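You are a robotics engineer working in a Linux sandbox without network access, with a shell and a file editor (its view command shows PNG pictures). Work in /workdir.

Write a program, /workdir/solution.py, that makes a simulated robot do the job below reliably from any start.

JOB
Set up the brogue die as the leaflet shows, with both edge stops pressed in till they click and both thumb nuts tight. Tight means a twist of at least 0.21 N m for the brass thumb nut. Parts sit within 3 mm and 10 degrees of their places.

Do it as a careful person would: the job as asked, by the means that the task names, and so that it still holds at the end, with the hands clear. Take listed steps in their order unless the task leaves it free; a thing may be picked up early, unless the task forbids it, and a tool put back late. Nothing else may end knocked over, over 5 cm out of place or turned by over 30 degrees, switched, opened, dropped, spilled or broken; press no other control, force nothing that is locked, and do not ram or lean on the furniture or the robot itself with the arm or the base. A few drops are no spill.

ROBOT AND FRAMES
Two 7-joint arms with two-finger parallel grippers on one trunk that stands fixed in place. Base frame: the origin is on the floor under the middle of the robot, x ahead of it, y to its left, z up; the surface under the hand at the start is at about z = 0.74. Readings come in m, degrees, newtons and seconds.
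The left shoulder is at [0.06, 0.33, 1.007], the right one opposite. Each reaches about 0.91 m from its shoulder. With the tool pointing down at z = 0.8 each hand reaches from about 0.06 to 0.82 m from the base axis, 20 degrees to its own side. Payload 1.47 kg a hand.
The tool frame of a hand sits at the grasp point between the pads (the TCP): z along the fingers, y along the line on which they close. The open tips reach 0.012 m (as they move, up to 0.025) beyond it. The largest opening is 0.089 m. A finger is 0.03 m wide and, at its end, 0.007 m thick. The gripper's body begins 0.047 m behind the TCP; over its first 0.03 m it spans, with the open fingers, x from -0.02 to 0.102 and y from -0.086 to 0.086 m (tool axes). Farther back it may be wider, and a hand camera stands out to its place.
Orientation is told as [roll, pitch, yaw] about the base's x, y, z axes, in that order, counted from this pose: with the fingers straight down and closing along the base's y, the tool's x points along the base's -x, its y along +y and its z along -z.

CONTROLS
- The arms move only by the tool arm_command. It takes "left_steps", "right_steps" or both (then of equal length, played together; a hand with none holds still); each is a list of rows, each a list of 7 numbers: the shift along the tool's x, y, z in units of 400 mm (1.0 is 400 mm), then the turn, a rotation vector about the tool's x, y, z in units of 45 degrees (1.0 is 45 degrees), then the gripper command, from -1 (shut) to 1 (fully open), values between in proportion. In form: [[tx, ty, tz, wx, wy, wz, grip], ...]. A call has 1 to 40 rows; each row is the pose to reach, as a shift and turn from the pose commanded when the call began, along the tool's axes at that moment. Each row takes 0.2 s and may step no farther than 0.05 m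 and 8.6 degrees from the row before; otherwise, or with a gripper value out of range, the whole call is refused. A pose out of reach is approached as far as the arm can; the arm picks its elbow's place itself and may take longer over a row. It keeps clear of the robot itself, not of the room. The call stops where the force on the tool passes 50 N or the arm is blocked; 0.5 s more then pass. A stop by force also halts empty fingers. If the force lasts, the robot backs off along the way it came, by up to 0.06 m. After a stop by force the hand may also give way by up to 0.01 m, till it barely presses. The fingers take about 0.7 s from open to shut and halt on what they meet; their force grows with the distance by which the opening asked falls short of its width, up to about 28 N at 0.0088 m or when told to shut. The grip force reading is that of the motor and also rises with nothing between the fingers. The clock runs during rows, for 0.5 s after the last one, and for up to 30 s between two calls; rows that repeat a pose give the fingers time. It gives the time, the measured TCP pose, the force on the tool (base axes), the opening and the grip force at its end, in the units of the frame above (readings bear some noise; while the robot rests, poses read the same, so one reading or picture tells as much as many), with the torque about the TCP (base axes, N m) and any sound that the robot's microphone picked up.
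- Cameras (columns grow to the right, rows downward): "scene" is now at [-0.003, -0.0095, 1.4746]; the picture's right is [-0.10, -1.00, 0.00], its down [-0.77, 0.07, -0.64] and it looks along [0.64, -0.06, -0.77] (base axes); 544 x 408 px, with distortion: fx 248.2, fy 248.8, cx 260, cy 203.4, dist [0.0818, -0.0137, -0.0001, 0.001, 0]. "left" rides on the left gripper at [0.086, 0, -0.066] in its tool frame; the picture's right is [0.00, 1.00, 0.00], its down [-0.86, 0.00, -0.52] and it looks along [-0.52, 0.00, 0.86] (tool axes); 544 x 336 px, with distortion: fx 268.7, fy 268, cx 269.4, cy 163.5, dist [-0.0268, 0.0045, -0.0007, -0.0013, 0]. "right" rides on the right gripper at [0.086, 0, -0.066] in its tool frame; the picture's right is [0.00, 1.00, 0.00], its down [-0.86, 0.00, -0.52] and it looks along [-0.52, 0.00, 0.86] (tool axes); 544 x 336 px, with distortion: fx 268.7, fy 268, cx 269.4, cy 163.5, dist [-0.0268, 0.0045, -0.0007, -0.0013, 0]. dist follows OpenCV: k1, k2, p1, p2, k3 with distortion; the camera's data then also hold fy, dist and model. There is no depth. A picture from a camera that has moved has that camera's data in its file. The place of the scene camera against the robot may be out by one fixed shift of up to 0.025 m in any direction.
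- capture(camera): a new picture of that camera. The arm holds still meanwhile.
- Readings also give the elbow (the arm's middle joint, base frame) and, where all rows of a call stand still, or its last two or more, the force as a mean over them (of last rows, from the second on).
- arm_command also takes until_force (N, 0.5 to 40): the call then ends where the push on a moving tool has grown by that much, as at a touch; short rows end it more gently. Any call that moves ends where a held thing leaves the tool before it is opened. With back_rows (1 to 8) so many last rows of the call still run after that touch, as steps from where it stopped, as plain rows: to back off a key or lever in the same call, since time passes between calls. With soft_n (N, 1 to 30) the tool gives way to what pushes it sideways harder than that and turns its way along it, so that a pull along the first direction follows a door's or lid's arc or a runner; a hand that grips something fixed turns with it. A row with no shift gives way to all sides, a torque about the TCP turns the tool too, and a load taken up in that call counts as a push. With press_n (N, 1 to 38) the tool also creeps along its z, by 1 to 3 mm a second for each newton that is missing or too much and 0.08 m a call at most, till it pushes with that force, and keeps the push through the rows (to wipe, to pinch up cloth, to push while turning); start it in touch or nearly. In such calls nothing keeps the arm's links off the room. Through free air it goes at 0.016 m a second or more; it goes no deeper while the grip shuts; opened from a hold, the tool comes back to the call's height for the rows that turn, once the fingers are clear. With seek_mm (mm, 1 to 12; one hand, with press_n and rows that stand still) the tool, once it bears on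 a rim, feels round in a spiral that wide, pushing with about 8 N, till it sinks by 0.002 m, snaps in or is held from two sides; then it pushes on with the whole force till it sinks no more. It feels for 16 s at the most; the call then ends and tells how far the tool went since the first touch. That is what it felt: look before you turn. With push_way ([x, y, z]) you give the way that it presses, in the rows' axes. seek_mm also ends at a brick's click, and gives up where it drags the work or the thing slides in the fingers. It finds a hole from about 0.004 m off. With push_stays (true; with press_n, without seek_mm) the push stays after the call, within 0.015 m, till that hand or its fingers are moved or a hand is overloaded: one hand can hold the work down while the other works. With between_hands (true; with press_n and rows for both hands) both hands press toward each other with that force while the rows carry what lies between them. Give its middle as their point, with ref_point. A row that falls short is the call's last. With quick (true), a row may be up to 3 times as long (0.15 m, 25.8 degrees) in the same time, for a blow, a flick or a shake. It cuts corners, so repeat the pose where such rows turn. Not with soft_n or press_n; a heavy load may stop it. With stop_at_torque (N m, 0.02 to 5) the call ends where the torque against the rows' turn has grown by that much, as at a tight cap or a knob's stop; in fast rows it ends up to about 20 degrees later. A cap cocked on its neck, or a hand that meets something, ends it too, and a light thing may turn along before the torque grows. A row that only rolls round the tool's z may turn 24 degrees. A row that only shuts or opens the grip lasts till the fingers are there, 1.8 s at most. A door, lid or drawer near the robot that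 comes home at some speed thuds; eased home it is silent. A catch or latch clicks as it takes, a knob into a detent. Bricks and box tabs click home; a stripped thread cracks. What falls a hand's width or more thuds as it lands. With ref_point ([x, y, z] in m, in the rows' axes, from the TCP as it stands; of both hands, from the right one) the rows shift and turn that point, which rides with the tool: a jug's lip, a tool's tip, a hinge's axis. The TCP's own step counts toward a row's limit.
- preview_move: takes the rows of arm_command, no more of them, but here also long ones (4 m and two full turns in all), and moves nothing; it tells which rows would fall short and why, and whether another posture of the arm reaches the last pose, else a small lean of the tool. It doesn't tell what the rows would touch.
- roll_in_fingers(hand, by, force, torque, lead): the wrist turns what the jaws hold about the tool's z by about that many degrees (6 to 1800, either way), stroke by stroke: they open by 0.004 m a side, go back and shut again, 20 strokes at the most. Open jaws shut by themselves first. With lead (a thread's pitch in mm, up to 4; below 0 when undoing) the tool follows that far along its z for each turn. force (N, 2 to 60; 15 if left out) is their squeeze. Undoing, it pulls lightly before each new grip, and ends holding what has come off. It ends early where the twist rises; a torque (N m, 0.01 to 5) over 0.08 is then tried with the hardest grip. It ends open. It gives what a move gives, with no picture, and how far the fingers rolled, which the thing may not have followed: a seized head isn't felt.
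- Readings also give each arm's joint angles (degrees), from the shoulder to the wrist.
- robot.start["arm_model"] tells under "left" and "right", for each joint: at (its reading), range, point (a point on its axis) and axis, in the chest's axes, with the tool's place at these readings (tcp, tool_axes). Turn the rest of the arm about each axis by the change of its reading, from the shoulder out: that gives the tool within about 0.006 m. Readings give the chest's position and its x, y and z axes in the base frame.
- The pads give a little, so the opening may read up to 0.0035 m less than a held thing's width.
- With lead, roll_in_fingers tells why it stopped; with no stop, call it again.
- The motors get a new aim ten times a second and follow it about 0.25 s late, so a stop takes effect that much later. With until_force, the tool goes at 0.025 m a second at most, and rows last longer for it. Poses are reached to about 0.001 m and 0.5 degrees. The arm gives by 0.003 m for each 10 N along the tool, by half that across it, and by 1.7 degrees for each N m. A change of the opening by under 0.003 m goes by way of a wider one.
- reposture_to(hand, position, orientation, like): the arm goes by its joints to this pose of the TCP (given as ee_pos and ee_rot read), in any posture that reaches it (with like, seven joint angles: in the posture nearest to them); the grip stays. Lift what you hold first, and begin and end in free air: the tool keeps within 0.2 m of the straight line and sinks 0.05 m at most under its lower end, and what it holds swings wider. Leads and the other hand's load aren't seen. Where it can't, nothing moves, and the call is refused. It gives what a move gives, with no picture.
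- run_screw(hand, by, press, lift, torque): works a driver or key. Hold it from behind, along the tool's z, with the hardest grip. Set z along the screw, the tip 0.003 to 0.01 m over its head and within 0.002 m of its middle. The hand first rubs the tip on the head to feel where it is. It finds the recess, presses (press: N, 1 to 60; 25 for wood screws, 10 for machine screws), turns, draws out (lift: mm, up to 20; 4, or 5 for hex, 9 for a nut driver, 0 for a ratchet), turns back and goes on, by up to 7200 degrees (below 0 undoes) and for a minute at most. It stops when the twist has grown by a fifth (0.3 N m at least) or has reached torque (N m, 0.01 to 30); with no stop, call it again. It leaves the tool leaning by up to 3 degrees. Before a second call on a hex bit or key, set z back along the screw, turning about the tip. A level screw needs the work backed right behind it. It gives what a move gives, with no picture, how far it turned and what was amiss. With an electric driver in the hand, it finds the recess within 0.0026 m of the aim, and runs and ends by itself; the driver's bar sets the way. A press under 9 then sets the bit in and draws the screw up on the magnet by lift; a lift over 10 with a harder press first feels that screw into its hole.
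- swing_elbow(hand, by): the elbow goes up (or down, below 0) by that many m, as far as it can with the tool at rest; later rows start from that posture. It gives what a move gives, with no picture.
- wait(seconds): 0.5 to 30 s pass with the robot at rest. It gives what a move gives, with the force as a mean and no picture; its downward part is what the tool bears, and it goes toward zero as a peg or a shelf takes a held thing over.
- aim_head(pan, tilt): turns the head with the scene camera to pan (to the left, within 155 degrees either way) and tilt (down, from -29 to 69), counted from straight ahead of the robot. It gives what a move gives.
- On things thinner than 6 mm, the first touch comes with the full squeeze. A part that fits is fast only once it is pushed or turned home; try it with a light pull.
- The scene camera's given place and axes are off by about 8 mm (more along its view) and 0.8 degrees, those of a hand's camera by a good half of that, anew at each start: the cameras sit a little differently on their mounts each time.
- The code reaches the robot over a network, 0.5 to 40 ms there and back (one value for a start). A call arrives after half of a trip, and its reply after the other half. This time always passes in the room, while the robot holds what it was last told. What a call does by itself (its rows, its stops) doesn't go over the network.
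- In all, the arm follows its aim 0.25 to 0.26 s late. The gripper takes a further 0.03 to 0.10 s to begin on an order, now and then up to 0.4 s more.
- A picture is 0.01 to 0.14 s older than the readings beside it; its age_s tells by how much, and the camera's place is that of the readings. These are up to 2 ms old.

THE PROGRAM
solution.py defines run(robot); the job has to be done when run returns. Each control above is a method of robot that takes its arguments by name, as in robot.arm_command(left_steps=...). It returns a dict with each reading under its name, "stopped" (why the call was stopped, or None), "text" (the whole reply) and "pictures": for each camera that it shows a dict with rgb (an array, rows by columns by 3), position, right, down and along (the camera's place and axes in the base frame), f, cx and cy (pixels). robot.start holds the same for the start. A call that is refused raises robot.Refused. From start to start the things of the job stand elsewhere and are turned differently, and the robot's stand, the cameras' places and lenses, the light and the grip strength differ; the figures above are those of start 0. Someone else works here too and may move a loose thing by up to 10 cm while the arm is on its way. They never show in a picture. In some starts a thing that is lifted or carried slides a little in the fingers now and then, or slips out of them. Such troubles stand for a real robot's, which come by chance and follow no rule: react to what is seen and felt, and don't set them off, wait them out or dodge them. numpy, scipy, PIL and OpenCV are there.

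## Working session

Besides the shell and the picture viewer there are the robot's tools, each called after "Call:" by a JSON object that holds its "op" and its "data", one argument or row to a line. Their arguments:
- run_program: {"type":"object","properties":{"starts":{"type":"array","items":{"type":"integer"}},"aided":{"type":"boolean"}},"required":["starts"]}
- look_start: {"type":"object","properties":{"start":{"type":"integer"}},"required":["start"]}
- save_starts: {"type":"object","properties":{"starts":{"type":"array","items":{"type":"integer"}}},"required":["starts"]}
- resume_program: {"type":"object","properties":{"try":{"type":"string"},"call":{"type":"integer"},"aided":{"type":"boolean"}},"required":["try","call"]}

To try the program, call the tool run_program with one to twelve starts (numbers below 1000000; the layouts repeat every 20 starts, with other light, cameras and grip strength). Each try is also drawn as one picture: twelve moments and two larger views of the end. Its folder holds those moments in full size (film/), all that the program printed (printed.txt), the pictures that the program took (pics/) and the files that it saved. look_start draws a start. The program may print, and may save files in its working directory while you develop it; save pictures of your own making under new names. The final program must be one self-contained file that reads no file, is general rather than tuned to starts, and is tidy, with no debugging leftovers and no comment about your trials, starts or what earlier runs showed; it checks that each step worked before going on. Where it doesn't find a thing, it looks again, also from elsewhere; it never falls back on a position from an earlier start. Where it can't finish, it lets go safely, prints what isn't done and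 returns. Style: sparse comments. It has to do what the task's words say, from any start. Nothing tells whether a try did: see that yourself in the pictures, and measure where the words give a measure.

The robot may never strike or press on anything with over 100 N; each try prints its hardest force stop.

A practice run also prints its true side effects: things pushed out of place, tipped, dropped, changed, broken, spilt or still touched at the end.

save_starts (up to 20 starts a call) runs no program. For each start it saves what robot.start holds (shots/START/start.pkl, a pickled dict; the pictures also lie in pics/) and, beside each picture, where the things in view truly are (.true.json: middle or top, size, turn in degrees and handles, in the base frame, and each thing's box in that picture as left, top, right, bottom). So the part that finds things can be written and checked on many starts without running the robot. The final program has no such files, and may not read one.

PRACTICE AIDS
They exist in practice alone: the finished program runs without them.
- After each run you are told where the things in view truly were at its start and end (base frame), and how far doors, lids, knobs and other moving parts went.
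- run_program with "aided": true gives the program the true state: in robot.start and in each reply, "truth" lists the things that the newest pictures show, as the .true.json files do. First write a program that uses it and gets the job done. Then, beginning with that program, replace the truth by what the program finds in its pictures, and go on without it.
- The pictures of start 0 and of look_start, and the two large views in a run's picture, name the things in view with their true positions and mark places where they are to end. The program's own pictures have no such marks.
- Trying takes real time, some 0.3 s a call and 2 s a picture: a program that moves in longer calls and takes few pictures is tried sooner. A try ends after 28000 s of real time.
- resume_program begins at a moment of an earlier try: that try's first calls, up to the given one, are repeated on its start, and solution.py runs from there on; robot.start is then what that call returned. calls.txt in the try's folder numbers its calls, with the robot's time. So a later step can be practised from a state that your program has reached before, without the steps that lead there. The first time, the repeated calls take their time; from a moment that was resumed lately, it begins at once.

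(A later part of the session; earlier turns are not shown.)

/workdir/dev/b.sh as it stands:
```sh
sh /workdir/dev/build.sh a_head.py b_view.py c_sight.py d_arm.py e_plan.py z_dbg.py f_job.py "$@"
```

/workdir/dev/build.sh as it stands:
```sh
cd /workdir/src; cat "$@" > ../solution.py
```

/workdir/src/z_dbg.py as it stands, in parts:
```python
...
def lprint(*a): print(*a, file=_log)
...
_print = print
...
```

Call:
{"op": "run_program", "data": {
  "starts": [0,8,10,18],
  "aided": true
}}

```text
start 0: the program crashed; ended at 2 s after 1 calls; force stops 0; side effects: none; picture: runs/013_start0/film.png
truly, at the start (base frame, m): large punch middle [0.54, 0.244, 0.778], turned -90.0 degrees; large punch middle [0.595, 0.2, 0.778], turned -90.0 degrees; large punch middle [0.65, 0.288, 0.778], turned -90.0 degrees; large punch middle [0.65, 0.156, 0.778], turned -90.0 degrees; small punch middle [0.54, 0.288, 0.778], turned -90.0 degrees; small punch middle [0.54, 0.2, 0.778], turned -90.0 degrees; small punch middle [0.595, 0.244, 0.778], turned -90.0 degrees; small punch middle [0.595, 0.156, 0.778], turned -90.0 degrees; small punch middle [0.65, 0.244, 0.778], turned -90.0 degrees; small punch middle [0.65, 0.2, 0.778], turned -90.0 degrees; diamond punch middle [0.54, 0.156, 0.778], turned -90.0 degrees; diamond punch middle [0.595, 0.288, 0.778], turned -90.0 degrees; blue stripper plate middle [0.515, -0.03, 0.768], turned -90.0 degrees; red rubber spring middle [0.482, -0.297, 0.768], turned 78.0 degrees; brass thumb nut middle [0.515, -0.194, 0.762], turned 61.0 degrees; yellow edge stop middle [0.68, -0.258, 0.781], turned -90.0 degrees
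truly, at the end (base frame, m): large punch middle [0.54, 0.244, 0.778], turned -90.0 degrees; large punch middle [0.595, 0.2, 0.778], turned -90.0 degrees; large punch middle [0.65, 0.288, 0.778], turned -90.0 degrees; large punch middle [0.65, 0.156, 0.778], turned -90.0 degrees; small punch middle [0.54, 0.288, 0.778], turned -90.0 degrees; small punch middle [0.54, 0.2, 0.778], turned -90.0 degrees; small punch middle [0.595, 0.244, 0.778], turned -90.0 degrees; small punch middle [0.595, 0.156, 0.778], turned -90.0 degrees; small punch middle [0.65, 0.244, 0.778], turned -90.0 degrees; small punch middle [0.65, 0.2, 0.778], turned -90.0 degrees; diamond punch middle [0.54, 0.156, 0.778], turned -90.0 degrees; diamond punch middle [0.595, 0.288, 0.778], turned -90.0 degrees; blue stripper plate middle [0.515, -0.03, 0.768], turned -90.0 degrees; red rubber spring middle [0.482, -0.297, 0.768], turned 78.0 degrees; brass thumb nut middle [0.515, -0.194, 0.762], turned 61.0 degrees; yellow edge stop middle [0.68, -0.258, 0.781], turned -90.0 degrees
Traceback (most recent call last):
  File "solution.py", line 1342, in run
    job.work()
    ~~~~~~~~^^
  File "solution.py", line 1325, in work
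    arm.unfold()
    ~~~~~~~~~~^^
  File "solution.py", line 848, in unfold
    self.move(Frame(self.shoulder + [0.42, 0, 0.04], self.aim.axes))
    ~~~~~~~~~^^^^^^^^^^^^^^^^^^^^^^^^^^^^^^^^^^^^^^^^^^^^^^^^^^^^^^^
  File "solution.py", line 761, in move
    return self.play(self.line(self.aim, goal, step) + [goal] * 2)
           ~~~~~~~~~^^^^^^^^^^^^^^^^^^^^^^^^^^^^^^^^^^^^^^^^^^^^^^
  File "solution.py", line 735, in play
    trace(self, len(chunk), options)
    ~~~~~^^^^^^^^^^^^^^^^^^^^^^^^^^^
  File "solution.py", line 1016, in trace
    lprint("   ", _calls[0], s[0], n, "t%.0f" % r["time_s"], "p", _f(arm.pose.origin, 1e3), _hl(arm.pose), "e", _f(arm.pose.origin - arm.aim.origin, 1e3), "a%.1f" % np.linalg.norm(angle(arm.pose.axes, arm.aim.axes)),
    ~~~~~~^^^^^^^^^^^^^^^^^^^^^^^^^^^^^^^^^^^^^^^^^^^^^^^^^^^^^^^^^^^^^^^^^^^^^^^^^^^^^^^^^^^^^^^^^^^^^^^^^^^^^^^^^^^^^^^^^^^^^^^^^^^^^^^^^^^^^^^^^^^^^^^^^^^^^^^^^^^^^^^^^^^^^^^^^^^^^^^^^^^^^^^^^^^^^^^^^^^^^^^^^^^^^^
  File "solution.py", line 1004, in lprint
    def lprint(*a): print(*a, file=_log)
                    ~~~~~^^^^^^^^^^^^^^^
TypeError: print() got an unexpected keyword argument 'file'

start 8: the program crashed; ended at 2 s after 1 calls; force stops 0; side effects: none; picture: runs/013_start8/film.png
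truly, at the start (base frame, m): large punch middle [0.59, 0.194, 0.778], turned -90.0 degrees; large punch middle [0.645, 0.15, 0.778], turned -90.0 degrees; large punch middle [0.7, 0.238, 0.778], turned -90.0 degrees; large punch middle [0.7, 0.106, 0.778], turned -90.0 degrees; small punch middle [0.59, 0.238, 0.778], turned -90.0 degrees; small punch middle [0.59, 0.15, 0.778], turned -90.0 degrees; small punch middle [0.645, 0.194, 0.778], turned -90.0 degrees; small punch middle [0.645, 0.106, 0.778], turned -90.0 degrees; small punch middle [0.7, 0.194, 0.778], turned -90.0 degrees; small punch middle [0.7, 0.15, 0.778], turned -90.0 degrees; diamond punch middle [0.59, 0.106, 0.778], turned -90.0 degrees; diamond punch middle [0.645, 0.238, 0.778], turned -90.0 degrees; blue stripper plate middle [0.565, -0.08, 0.768], turned -90.0 degrees; red rubber spring middle [0.764, -0.079, 0.768], turned -113.0 degrees; red rubber spring middle [0.608, -0.265, 0.768], turned 94.0 degrees; brass thumb nut middle [0.526, -0.311, 0.762], turned 41.0 degrees
truly, at the end (base frame, m): large punch middle [0.59, 0.194, 0.778], turned -90.0 degrees; large punch middle [0.645, 0.15, 0.778], turned -90.0 degrees; large punch middle [0.7, 0.238, 0.778], turned -90.0 degrees; large punch middle [0.7, 0.106, 0.778], turned -90.0 degrees; small punch middle [0.59, 0.238, 0.778], turned -90.0 degrees; small punch middle [0.59, 0.15, 0.778], turned -90.0 degrees; small punch middle [0.645, 0.194, 0.778], turned -90.0 degrees; small punch middle [0.645, 0.106, 0.778], turned -90.0 degrees; small punch middle [0.7, 0.194, 0.778], turned -90.0 degrees; small punch middle [0.7, 0.15, 0.778], turned -90.0 degrees; diamond punch middle [0.59, 0.106, 0.778], turned -90.0 degrees;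 diamond punch middle [0.645, 0.238, 0.778], turned -90.0 degrees; blue stripper plate middle [0.565, -0.08, 0.768], turned -90.0 degrees; red rubber spring middle [0.764, -0.079, 0.768], turned -113.0 degrees; red rubber spring middle [0.608, -0.265, 0.768], turned 94.0 degrees; brass thumb nut middle [0.526, -0.311, 0.762], turned 41.0 degrees
Traceback (most recent call last):
  File "solution.py", line 1342, in run
    job.work()
    ~~~~~~~~^^
  File "solution.py", line 1325, in work
    arm.unfold()
    ~~~~~~~~~~^^
  File "solution.py", line 848, in unfold
    self.move(Frame(self.shoulder + [0.42, 0, 0.04], self.aim.axes))
    ~~~~~~~~~^^^^^^^^^^^^^^^^^^^^^^^^^^^^^^^^^^^^^^^^^^^^^^^^^^^^^^^
  File "solution.py", line 761, in move
    return self.play(self.line(self.aim, goal, step) + [goal] * 2)
           ~~~~~~~~~^^^^^^^^^^^^^^^^^^^^^^^^^^^^^^^^^^^^^^^^^^^^^^
  File "solution.py", line 735, in play
    trace(self, len(chunk), options)
    ~~~~~^^^^^^^^^^^^^^^^^^^^^^^^^^^
  File "solution.py", line 1016, in trace
    lprint("   ", _calls[0], s[0], n, "t%.0f" % r["time_s"], "p", _f(arm.pose.origin, 1e3), _hl(arm.pose), "e", _f(arm.pose.origin - arm.aim.origin, 1e3), "a%.1f" % np.linalg.norm(angle(arm.pose.axes, arm.aim.axes)),
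    ~~~~~~^^^^^^^^^^^^^^^^^^^^^^^^^^^^^^^^^^^^^^^^^^^^^^^^^^^^^^^^^^^^^^^^^^^^^^^^^^^^^^^^^^^^^^^^^^^^^^^^^^^^^^^^^^^^^^^^^^^^^^^^^^^^^^^^^^^^^^^^^^^^^^^^^^^^^^^^^^^^^^^^^^^^^^^^^^^^^^^^^^^^^^^^^^^^^^^^^^^^^^^^^^^^^^
  File "solution.py", line 1004, in lprint
    def lprint(*a): print(*a, file=_log)
                    ~~~~~^^^^^^^^^^^^^^^
TypeError: print() got an unexpected keyword argument 'file'

start 10: the program crashed; ended at 2 s after 1 calls; force stops 0; side effects: none; picture: runs/013_start10/film.png
truly, at the start (base frame, m): large punch middle [0.54, 0.244, 0.778], turned -90.0 degrees; large punch middle [0.595, 0.2, 0.778], turned -90.0 degrees; large punch middle [0.65, 0.288, 0.778], turned -90.0 degrees; large punch middle [0.65, 0.156, 0.778], turned -90.0 degrees; small punch middle [0.54, 0.288, 0.778], turned -90.0 degrees; small punch middle [0.54, 0.2, 0.778], turned -90.0 degrees; small punch middle [0.595, 0.244, 0.778], turned -90.0 degrees; small punch middle [0.595, 0.156, 0.778], turned -90.0 degrees; small punch middle [0.65, 0.244, 0.778], turned -90.0 degrees; small punch middle [0.65, 0.2, 0.778], turned -90.0 degrees; diamond punch middle [0.54, 0.156, 0.778], turned -90.0 degrees; diamond punch middle [0.595, 0.288, 0.778], turned -90.0 degrees; blue stripper plate middle [0.515, -0.03, 0.768], turned -90.0 degrees; red rubber spring middle [0.439, -0.023, 0.75], turned -91.0 degrees; red rubber spring middle [0.796, -0.267, 0.75], turned -85.0 degrees; brass thumb nut middle [0.522, -0.205, 0.762], turned 69.0 degrees
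truly, at the end (base frame, m): large punch middle [0.54, 0.244, 0.778], turned -90.0 degrees; large punch middle [0.595, 0.2, 0.778], turned -90.0 degrees; large punch middle [0.65, 0.288, 0.778], turned -90.0 degrees; large punch middle [0.65, 0.156, 0.778], turned -90.0 degrees; small punch middle [0.54, 0.288, 0.778], turned -90.0 degrees; small punch middle [0.54, 0.2, 0.778], turned -90.0 degrees; small punch middle [0.595, 0.244, 0.778], turned -90.0 degrees; small punch middle [0.595, 0.156, 0.778], turned -90.0 degrees; small punch middle [0.65, 0.244, 0.778], turned -90.0 degrees; small punch middle [0.65, 0.2, 0.778], turned -90.0 degrees; diamond punch middle [0.54, 0.156, 0.778], turned -90.0 degrees; diamond punch middle [0.595, 0.288, 0.778], turned -90.0 degrees; blue stripper plate middle [0.515, -0.03, 0.768], turned -90.0 degrees; red rubber spring middle [0.439, -0.023, 0.75], turned -91.0 degrees; red rubber spring middle [0.796, -0.267, 0.75], turned -85.0 degrees; brass thumb nut middle [0.522, -0.205, 0.762], turned 69.0 degrees
Traceback (most recent call last):
  File "solution.py", line 1342, in run
    job.work()
    ~~~~~~~~^^
  File "solution.py", line 1325, in work
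    arm.unfold()
    ~~~~~~~~~~^^
  File "solution.py", line 848, in unfold
    self.move(Frame(self.shoulder + [0.42, 0, 0.04], self.aim.axes))
    ~~~~~~~~~^^^^^^^^^^^^^^^^^^^^^^^^^^^^^^^^^^^^^^^^^^^^^^^^^^^^^^^
  File "solution.py", line 761, in move
    return self.play(self.line(self.aim, goal, step) + [goal] * 2)
           ~~~~~~~~~^^^^^^^^^^^^^^^^^^^^^^^^^^^^^^^^^^^^^^^^^^^^^^
  File "solution.py", line 735, in play
    trace(self, len(chunk), options)
    ~~~~~^^^^^^^^^^^^^^^^^^^^^^^^^^^
  File "solution.py", line 1016, in trace
    lprint("   ", _calls[0], s[0], n, "t%.0f" % r["time_s"], "p", _f(arm.pose.origin, 1e3), _hl(arm.pose), "e", _f(arm.pose.origin - arm.aim.origin, 1e3), "a%.1f" % np.linalg.norm(angle(arm.pose.axes, arm.aim.axes)),
    ~~~~~~^^^^^^^^^^^^^^^^^^^^^^^^^^^^^^^^^^^^^^^^^^^^^^^^^^^^^^^^^^^^^^^^^^^^^^^^^^^^^^^^^^^^^^^^^^^^^^^^^^^^^^^^^^^^^^^^^^^^^^^^^^^^^^^^^^^^^^^^^^^^^^^^^^^^^^^^^^^^^^^^^^^^^^^^^^^^^^^^^^^^^^^^^^^^^^^^^^^^^^^^^^^^^^
  File "solution.py", line 1004, in lprint
    def lprint(*a): print(*a, file=_log)
                    ~~~~~^^^^^^^^^^^^^^^
TypeError: print() got an unexpected keyword argument 'file'

start 18: the program crashed; ended at 2 s after 1 calls; force stops 0; side effects: none; picture: runs/013_start18/film.png
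truly, at the start (base frame, m): large punch middle [0.59, 0.144, 0.778], turned -90.0 degrees; large punch middle [0.645, 0.1, 0.778], turned -90.0 degrees; large punch middle [0.7, 0.188, 0.778], turned -90.0 degrees; large punch middle [0.7, 0.056, 0.778], turned -90.0 degrees; small punch middle [0.59, 0.188, 0.778], turned -90.0 degrees; small punch middle [0.59, 0.1, 0.778], turned -90.0 degrees; small punch middle [0.645, 0.144, 0.778], turned -90.0 degrees; small punch middle [0.645, 0.056, 0.778], turned -90.0 degrees; small punch middle [0.7, 0.144, 0.778], turned -90.0 degrees; small punch middle [0.7, 0.1, 0.778], turned -90.0 degrees; diamond punch middle [0.59, 0.056, 0.778], turned -90.0 degrees; diamond punch middle [0.645, 0.188, 0.778], turned -90.0 degrees; blue stripper plate middle [0.565, -0.13, 0.768], turned -90.0 degrees; red rubber spring middle [0.764, -0.378, 0.768], turned 118.0 degrees; red rubber spring middle [0.801, -0.182, 0.768], turned 105.0 degrees; brass thumb nut middle [0.53, -0.356, 0.762], turned -107.0 degrees
truly, at the end (base frame, m): large punch middle [0.59, 0.144, 0.778], turned -90.0 degrees; large punch middle [0.645, 0.1, 0.778], turned -90.0 degrees; large punch middle [0.7, 0.188, 0.778], turned -90.0 degrees; large punch middle [0.7, 0.056, 0.778], turned -90.0 degrees; small punch middle [0.59, 0.188, 0.778], turned -90.0 degrees; small punch middle [0.59, 0.1, 0.778], turned -90.0 degrees; small punch middle [0.645, 0.144, 0.778], turned -90.0 degrees; small punch middle [0.645, 0.056, 0.778], turned -90.0 degrees; small punch middle [0.7, 0.144, 0.778], turned -90.0 degrees; small punch middle [0.7, 0.1, 0.778], turned -90.0 degrees; diamond punch middle [0.59, 0.056, 0.778], turned -90.0 degrees; diamond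 punch middle [0.645, 0.188, 0.778], turned -90.0 degrees; blue stripper plate middle [0.565, -0.13, 0.768], turned -90.0 degrees; red rubber spring middle [0.764, -0.378, 0.768], turned 118.0 degrees; red rubber spring middle [0.801, -0.182, 0.768], turned 105.0 degrees; brass thumb nut middle [0.53, -0.356, 0.762], turned -107.0 degrees
Traceback (most recent call last):
  File "solution.py", line 1342, in run
    job.work()
    ~~~~~~~~^^
  File "solution.py", line 1325, in work
    arm.unfold()
    ~~~~~~~~~~^^
  File "solution.py", line 848, in unfold
    self.move(Frame(self.shoulder + [0.42, 0, 0.04], self.aim.axes))
    ~~~~~~~~~^^^^^^^^^^^^^^^^^^^^^^^^^^^^^^^^^^^^^^^^^^^^^^^^^^^^^^^
  File "solution.py", line 761, in move
    return self.play(self.line(self.aim, goal, step) + [goal] * 2)
           ~~~~~~~~~^^^^^^^^^^^^^^^^^^^^^^^^^^^^^^^^^^^^^^^^^^^^^^
  File "solution.py", line 735, in play
    trace(self, len(chunk), options)
    ~~~~~^^^^^^^^^^^^^^^^^^^^^^^^^^^
  File "solution.py", line 1016, in trace
    lprint("   ", _calls[0], s[0], n, "t%.0f" % r["time_s"], "p", _f(arm.pose.origin, 1e3), _hl(arm.pose), "e", _f(arm.pose.origin - arm.aim.origin, 1e3), "a%.1f" % np.linalg.norm(angle(arm.pose.axes, arm.aim.axes)),
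    ~~~~~~^^^^^^^^^^^^^^^^^^^^^^^^^^^^^^^^^^^^^^^^^^^^^^^^^^^^^^^^^^^^^^^^^^^^^^^^^^^^^^^^^^^^^^^^^^^^^^^^^^^^^^^^^^^^^^^^^^^^^^^^^^^^^^^^^^^^^^^^^^^^^^^^^^^^^^^^^^^^^^^^^^^^^^^^^^^^^^^^^^^^^^^^^^^^^^^^^^^^^^^^^^^^^^
  File "solution.py", line 1004, in lprint
    def lprint(*a): print(*a, file=_log)
                    ~~~~~^^^^^^^^^^^^^^^
TypeError: print() got an unexpected keyword argument 'file'
```

```bash
cd /workdir; sed -i 's/^def lprint(\*a): print(\*a, file=_log)/def lprint(*a): _log.write(" ".join(map(str, a)) + "\\n")/' src/z_dbg.py
cat > src/z_end.py <<'E'


_run = run
def run(robot):
    import traceback
    try:
        _run(robot)
    except Exception as e:
        lprint(traceback.format_exc()); _print("CRASH", repr(e)[:200])
E
sed -i 's/f_job.py "\$@"/f_job.py "$@" z_end.py/' dev/b.sh; sh dev/b.sh; python3 -m pyflakes solution.py 2>&1 | head -5; rm -rf runs/013_*
```

```text
python3.13: No module named pyflakes
```

Call:
{"op": "run_program", "data": {
  "starts": [10],
  "aided": true
}}

```text
start 10: the program ran to its end; ended at 517 s after 231 calls; force stops 0; side effects: none; picture: runs/014_start10/film.png
truly, at the start (base frame, m): large punch middle [0.54, 0.244, 0.778], turned -90.0 degrees; large punch middle [0.595, 0.2, 0.778], turned -90.0 degrees; large punch middle [0.65, 0.288, 0.778], turned -90.0 degrees; large punch middle [0.65, 0.156, 0.778], turned -90.0 degrees; small punch middle [0.54, 0.288, 0.778], turned -90.0 degrees; small punch middle [0.54, 0.2, 0.778], turned -90.0 degrees; small punch middle [0.595, 0.244, 0.778], turned -90.0 degrees; small punch middle [0.595, 0.156, 0.778], turned -90.0 degrees; small punch middle [0.65, 0.244, 0.778], turned -90.0 degrees; small punch middle [0.65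, 0.2, 0.778], turned -90.0 degrees; diamond punch middle [0.54, 0.156, 0.778], turned -90.0 degrees; diamond punch middle [0.595, 0.288, 0.778], turned -90.0 degrees; blue stripper plate middle [0.515, -0.03, 0.768], turned -90.0 degrees; red rubber spring middle [0.439, -0.023, 0.75], turned -91.0 degrees; red rubber spring middle [0.796, -0.267, 0.75], turned -85.0 degrees; brass thumb nut middle [0.522, -0.205, 0.762], turned 69.0 degrees
truly, at the end (base frame, m): large punch middle [0.54, 0.244, 0.778], turned -90.0 degrees; large punch middle [0.595, 0.2, 0.778], turned -90.0 degrees; large punch middle [0.65, 0.288, 0.778], turned -90.0 degrees; large punch middle [0.65, 0.156, 0.778], turned -90.0 degrees; small punch middle [0.418, 0.147, 0.764], turned -63.0 degrees; small punch middle [0.595, 0.244, 0.778], turned -90.0 degrees; small punch middle [0.595, 0.156, 0.778], turned -90.0 degrees; diamond punch middle [0.54, 0.156, 0.778], turned -90.0 degrees; diamond punch middle [0.595, 0.288, 0.778], turned -90.0 degrees; blue stripper plate middle [0.515, -0.03, 0.768], turned -90.0 degrees; red rubber spring middle [0.439, -0.023, 0.75], turned -91.0 degrees; red rubber spring middle [0.796, -0.267, 0.75], turned -85.0 degrees; brass thumb nut middle [0.522, -0.205, 0.762], turned 69.0 degrees; yellow edge stop middle [0.68, -0.258, 0.781], turned -90.0 degrees; brass thumb nut middle [0.42, -0.172, 0.748], turned 118.0 degrees; yellow edge stop middle [0.68, -0.322, 0.781], turned -90.0 degrees
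small punch: the arm did not get there; looking again
small punch: it is no longer where it was; looking again
small punch: it is no longer where it was; looking again
small punch: it is no longer where it was; looking again
small punch: it is no longer where it was; looking again
small punch: it is no longer where it was; looking again
small punch: it is no longer where it was; looking again
small punch: it is no longer where it was; looking again
small punch: it is no longer where it was; looking again
small punch: it is no longer where it was; looking again
small punch: it is no longer where it was; looking again
small punch: it is no longer where it was; looking again
small punch: it is no longer where it was; looking again
small punch: it is no longer where it was; looking again
Stopped: a small punch could not be put in its place. Not done: small punch, large punch, diamond punch, edge stop, spring, stripper plate, thumb nut, tightening the thumb nuts.
```

```bash
cd /workdir; ls; ls runs | tail -5; wc -l src/*.py; cat dev/b.sh; cat src/a_head.py
```

```text
dev
pics
runs
shots
solution.py
src
start0
012_start17
012_start19
012_start20
012_start23
014_start10
  207 src/a_head.py
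  157 src/b_view.py
   96 src/c_arm.py
  293 src/c_sight.py
  198 src/d_arm.py
  142 src/e_plan.py
  305 src/f_job.py
   67 src/x7.py
   47 src/z_dbg.py
    9 src/z_end.py
 1521 total
sh /workdir/dev/build.sh a_head.py b_view.py c_sight.py d_arm.py e_plan.py z_dbg.py f_job.py "$@" z_end.py
"""Sets up the brogue die as its leaflet shows: punches, edge stops, springs, stripper plate, thumb nuts."""
import re
from dataclasses import dataclass
from functools import lru_cache
from itertools import permutations, product

import cv2
import numpy as np
from scipy.optimize import least_squares
from scipy.spatial.transform import Rotation

MM = 1e-3
UP = np.array([0.0, 0.0, 1.0])
OPEN = 89 * MM
PAD_HALF = 15
BENCH_Z = 0.74
CRUISE_Z = BENCH_Z + 105 * MM
TWIST = 0.32
PITCH = 1.25
SLANT_DOUBT = 0.05
SPARE_TRIES = 10

# The kit in mm, from the middle of the die's top face; x points away from the robot.
BENCH, BOARD, SPRING_TOP, PLATE_TOP, THREAD_START, STUD_TOP = -36, -22, 28, 36, 43, 51
LEAFLET_X = 150
SMALL_HOLES = [(x, y) for x in (13, -13) for y in (-44, 0, 44)]
LARGE_HOLES = [(0, y) for y in (-66, -22, 22, 66)]
DIAMOND_HOLES = [(0, -88), (0, 88)]
STOP_HOLES = [(37, 66), (37, -66)]
STUDS = [(0, -115), (0, 115)]
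DIE_PATTERN = np.array([(*p, 0, r) for holes, r in ((SMALL_HOLES, 4.6), (LARGE_HOLES, 6.1), (STOP_HOLES, 4.0))
                        for p in holes]) * MM
PLATE_PATTERN = np.array([(*p, 0, r) for holes, r in ((SMALL_HOLES, 3.5), (LARGE_HOLES, 5.3), (DIAMOND_HOLES, 5.6),
                                                      (STUDS, 5.3)) for p in holes]) * MM
# Fixed blocks: x range, y range, top.
BLOCKS = {"board": (-170, 130, -360, 360, BOARD), "die": (-36, 51, -135, 135, 0), "rack": (-120, 40, 160, 345, -14),
          "holder": (25, 65, -322, -198, -10), "left bearer": (-148, -92, 97, 103, -12),
          "right bearer": (-148, -92, -103, -97, -12), "next board": (-175, 150, -900, -386, -30),
          "next kit": (-175, 150, -900, -404, -5), "shoe": (-175, 200, -900, -620, 150)}


@dataclass(frozen=True)
class Kind:
    """A kind of part; lengths in mm, angles in degrees."""
    name: str
    colour: str
    profile: tuple       # (height, half width) from the foot up
    anchors: tuple       # heights at which it is gripped: standing, lying
    bite: float          # how far the fingers reach past that point
    seats: list
    headings: tuple = (0,)           # of the hand at the seat, against the die
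    leans: tuple = (35, 30, 40, 25)  # of the hand at the seat, the best first
    entry: float = 0     # height of its foot where it first meets its seat
    depth: float = 9     # how far it is led in from there
    home: float = -14.5  # height of its foot once seated
    store: tuple = ()    # the holes of the rack or holder that are made for it
    socket: float = 8    # how deep those are
    flats: int = 0       # angle between the ways in which it can be gripped, if it is not round
    fringe: float = 0    # width of the dark or knurled rim that does not show its colour

    @property
    def length(self):
        return self.profile[-1][0] * MM

    @property
    def thickness(self):
        return 2 * max(r for _, r in self.profile) * MM

    def width(self, height):
        return 2 * np.interp(height, *zip(*self.profile)) * MM


def punch(shank, tip):
    return (0, shank - 1.5), (1.5, shank), (35, shank), (39, tip), (49, tip)


ANY_HEADING = tuple(range(-90, 91, 15))
SMALL = Kind("small punch", "steel", punch(4.25, 2), (30, 29), 8, SMALL_HOLES,
             store=((-95, 230), (-95, 318), (-40, 186), (-40, 274), (15, 230), (15, 274)))
LARGE = Kind("large punch", "gold", punch(5.75, 3.75), (30, 27), 8, LARGE_HOLES,
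             store=((-95, 274), (-40, 230), (15, 186), (15, 318)))
DIAMOND = Kind("diamond punch", "black", punch(5.5, 2.75), (44, 27), 6, DIAMOND_HOLES, headings=(-45, 45),
               store=((-95, 186), (-40, 318)), flats=90)
STOP = Kind("edge stop", "gold", ((0, 3.75), (11.9, 3.75), (12, 6.5), (54, 6.5)), (45, 38), 9, STOP_HOLES,
            home=-12, store=((45, -228), (45, -292)), socket=12)
SPRING = Kind("spring", "red", ((0, 10.5), (28, 10.5)), (20, 18), 9, STUDS, ANY_HEADING, (35, 25, 45, 15, 55),
              entry=STUD_TOP, depth=23, home=0, fringe=0.7)
PLATE = Kind("stripper plate", "blue", ((0, 28), (8, 28)), (4, 4), 9, [(0, 0)], (-90, 90), (10, 0, 20, 30),
             entry=STUD_TOP, depth=STUD_TOP - SPRING_TOP, home=SPRING_TOP, flats=180)
NUT = Kind("thumb nut", "gold", ((0, 9), (4.4, 9), (4.5, 15), (16, 15)), (10, 10), 8, STUDS, ANY_HEADING,
           (25, 15, 35, 45, 0, 55), entry=STUD_TOP, depth=STUD_TOP - THREAD_START, home=THREAD_START, fringe=1.2)
LEAFLET_ORDER = (SMALL, LARGE, DIAMOND, STOP, SPRING, PLATE, NUT)


class Failed(Exception):
    """A step that could not be done."""


class Mishap(Exception):
    """A move that went wrong and can be tried again."""


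def unit(v):
    return np.asarray(v, float) / np.maximum(np.linalg.norm(v, axis=-1, keepdims=True), 1e-12)


def ramp(value, low, high):
    return np.clip((value - low) / (high - low), 0, 1)


def spin(vector):
    """Rotation matrix of a rotation vector in degrees."""
    return cv2.Rodrigues(np.radians(np.asarray(vector, float)))[0]


def angle(axes, other):
    return Rotation.from_matrix(axes.T @ other).as_rotvec(degrees=True)


def wrap(degrees, period=360):
    return (degrees + period / 2) % period - period / 2


def bearing(v):
    return np.degrees(np.arctan2(v[1], v[0]))


def apart(a, b):
    """Level distance."""
    return np.linalg.norm((a - b)[..., :2], axis=-1)


def tool(heading, lean=0.0):
    """Tool axes with the camera towards `heading` and the fingers leaning that way from straight down."""
    return spin(UP * heading) @ spin([0, -lean, 0]) @ np.diag([1.0, -1.0, -1.0])


def heading_of(axes):
    return bearing(axes[:, 1]) + 90


class Frame:
    def __init__(self, origin, axes):
        self.origin, self.axes = np.array(origin, float), np.array(axes, float)

    def __mul__(self, inner):
        return Frame(self.world(inner.origin), self.axes @ inner.axes)

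    @property
    def yaw(self):
        return bearing(self.axes[:, 0])

    def world(self, points):
        return self.origin + np.asarray(points) @ self.axes.T

    def local(self, points):
        return (np.asarray(points) - self.origin) @ self.axes

    def at(self, x, y, z=0.0):
        return self.world(np.array([x, y, z]) * MM)

    def within(self, x, y, z, turn=0.0):
        """The frame at that place in this one, turned about its z."""
        return Frame(self.at(x, y, z), self.axes @ spin(UP * turn))

    def moved(self, shift, turn=(0, 0, 0)):
        """Shifted by mm and turned by degrees, both in the base frame."""
        return Frame(self.origin + np.asarray(shift) * MM, spin(turn) @ self.axes)

    def raised(self, mm):
        return self.moved(UP * mm)


@dataclass(eq=False)
class Part:
    kind: Kind
    frame: Frame          # at its foot, z along its axis
    state: str = "loose"  # or "stored", "seated"
    score: float = 0

    @classmethod
    def along(cls, kind, middle, axis, score):
        axis = -axis if kind is SPRING and axis[2] < 0 else axis
        axes = spin(UP * bearing(axis)) @ spin([0, np.degrees(np.arccos(np.clip(axis[2], -1, 1))), 0])
        return cls(kind, Frame(middle - axis * kind.length / 2, axes), score=score)

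    @property
    def middle(self):
        return self.frame.world(UP * self.kind.length / 2)

    @property
    def tilt(self):
        return np.degrees(np.arccos(np.clip(self.frame.axes[2, 2], -1, 1)))

    @property
    def stands(self):
        return self.tilt < 10 or self.kind is PLATE

    def rings(self):
        """Its surface as rings of points, from the foot up."""
        angles = np.linspace(0, 2 * np.pi, 20, endpoint=False)
        ring = np.c_[np.cos(angles), np.sin(angles)]
        if self.kind.flats:
            ring = np.array([(1, 1), (-1, 1), (-1, -1), (1, -1)]) * [131 / 28 if self.kind is PLATE else 1, 1]
        return self.frame.world([np.c_[ring * r, np.full(len(ring), z)] * MM for z, r in self.kind.profile])
```

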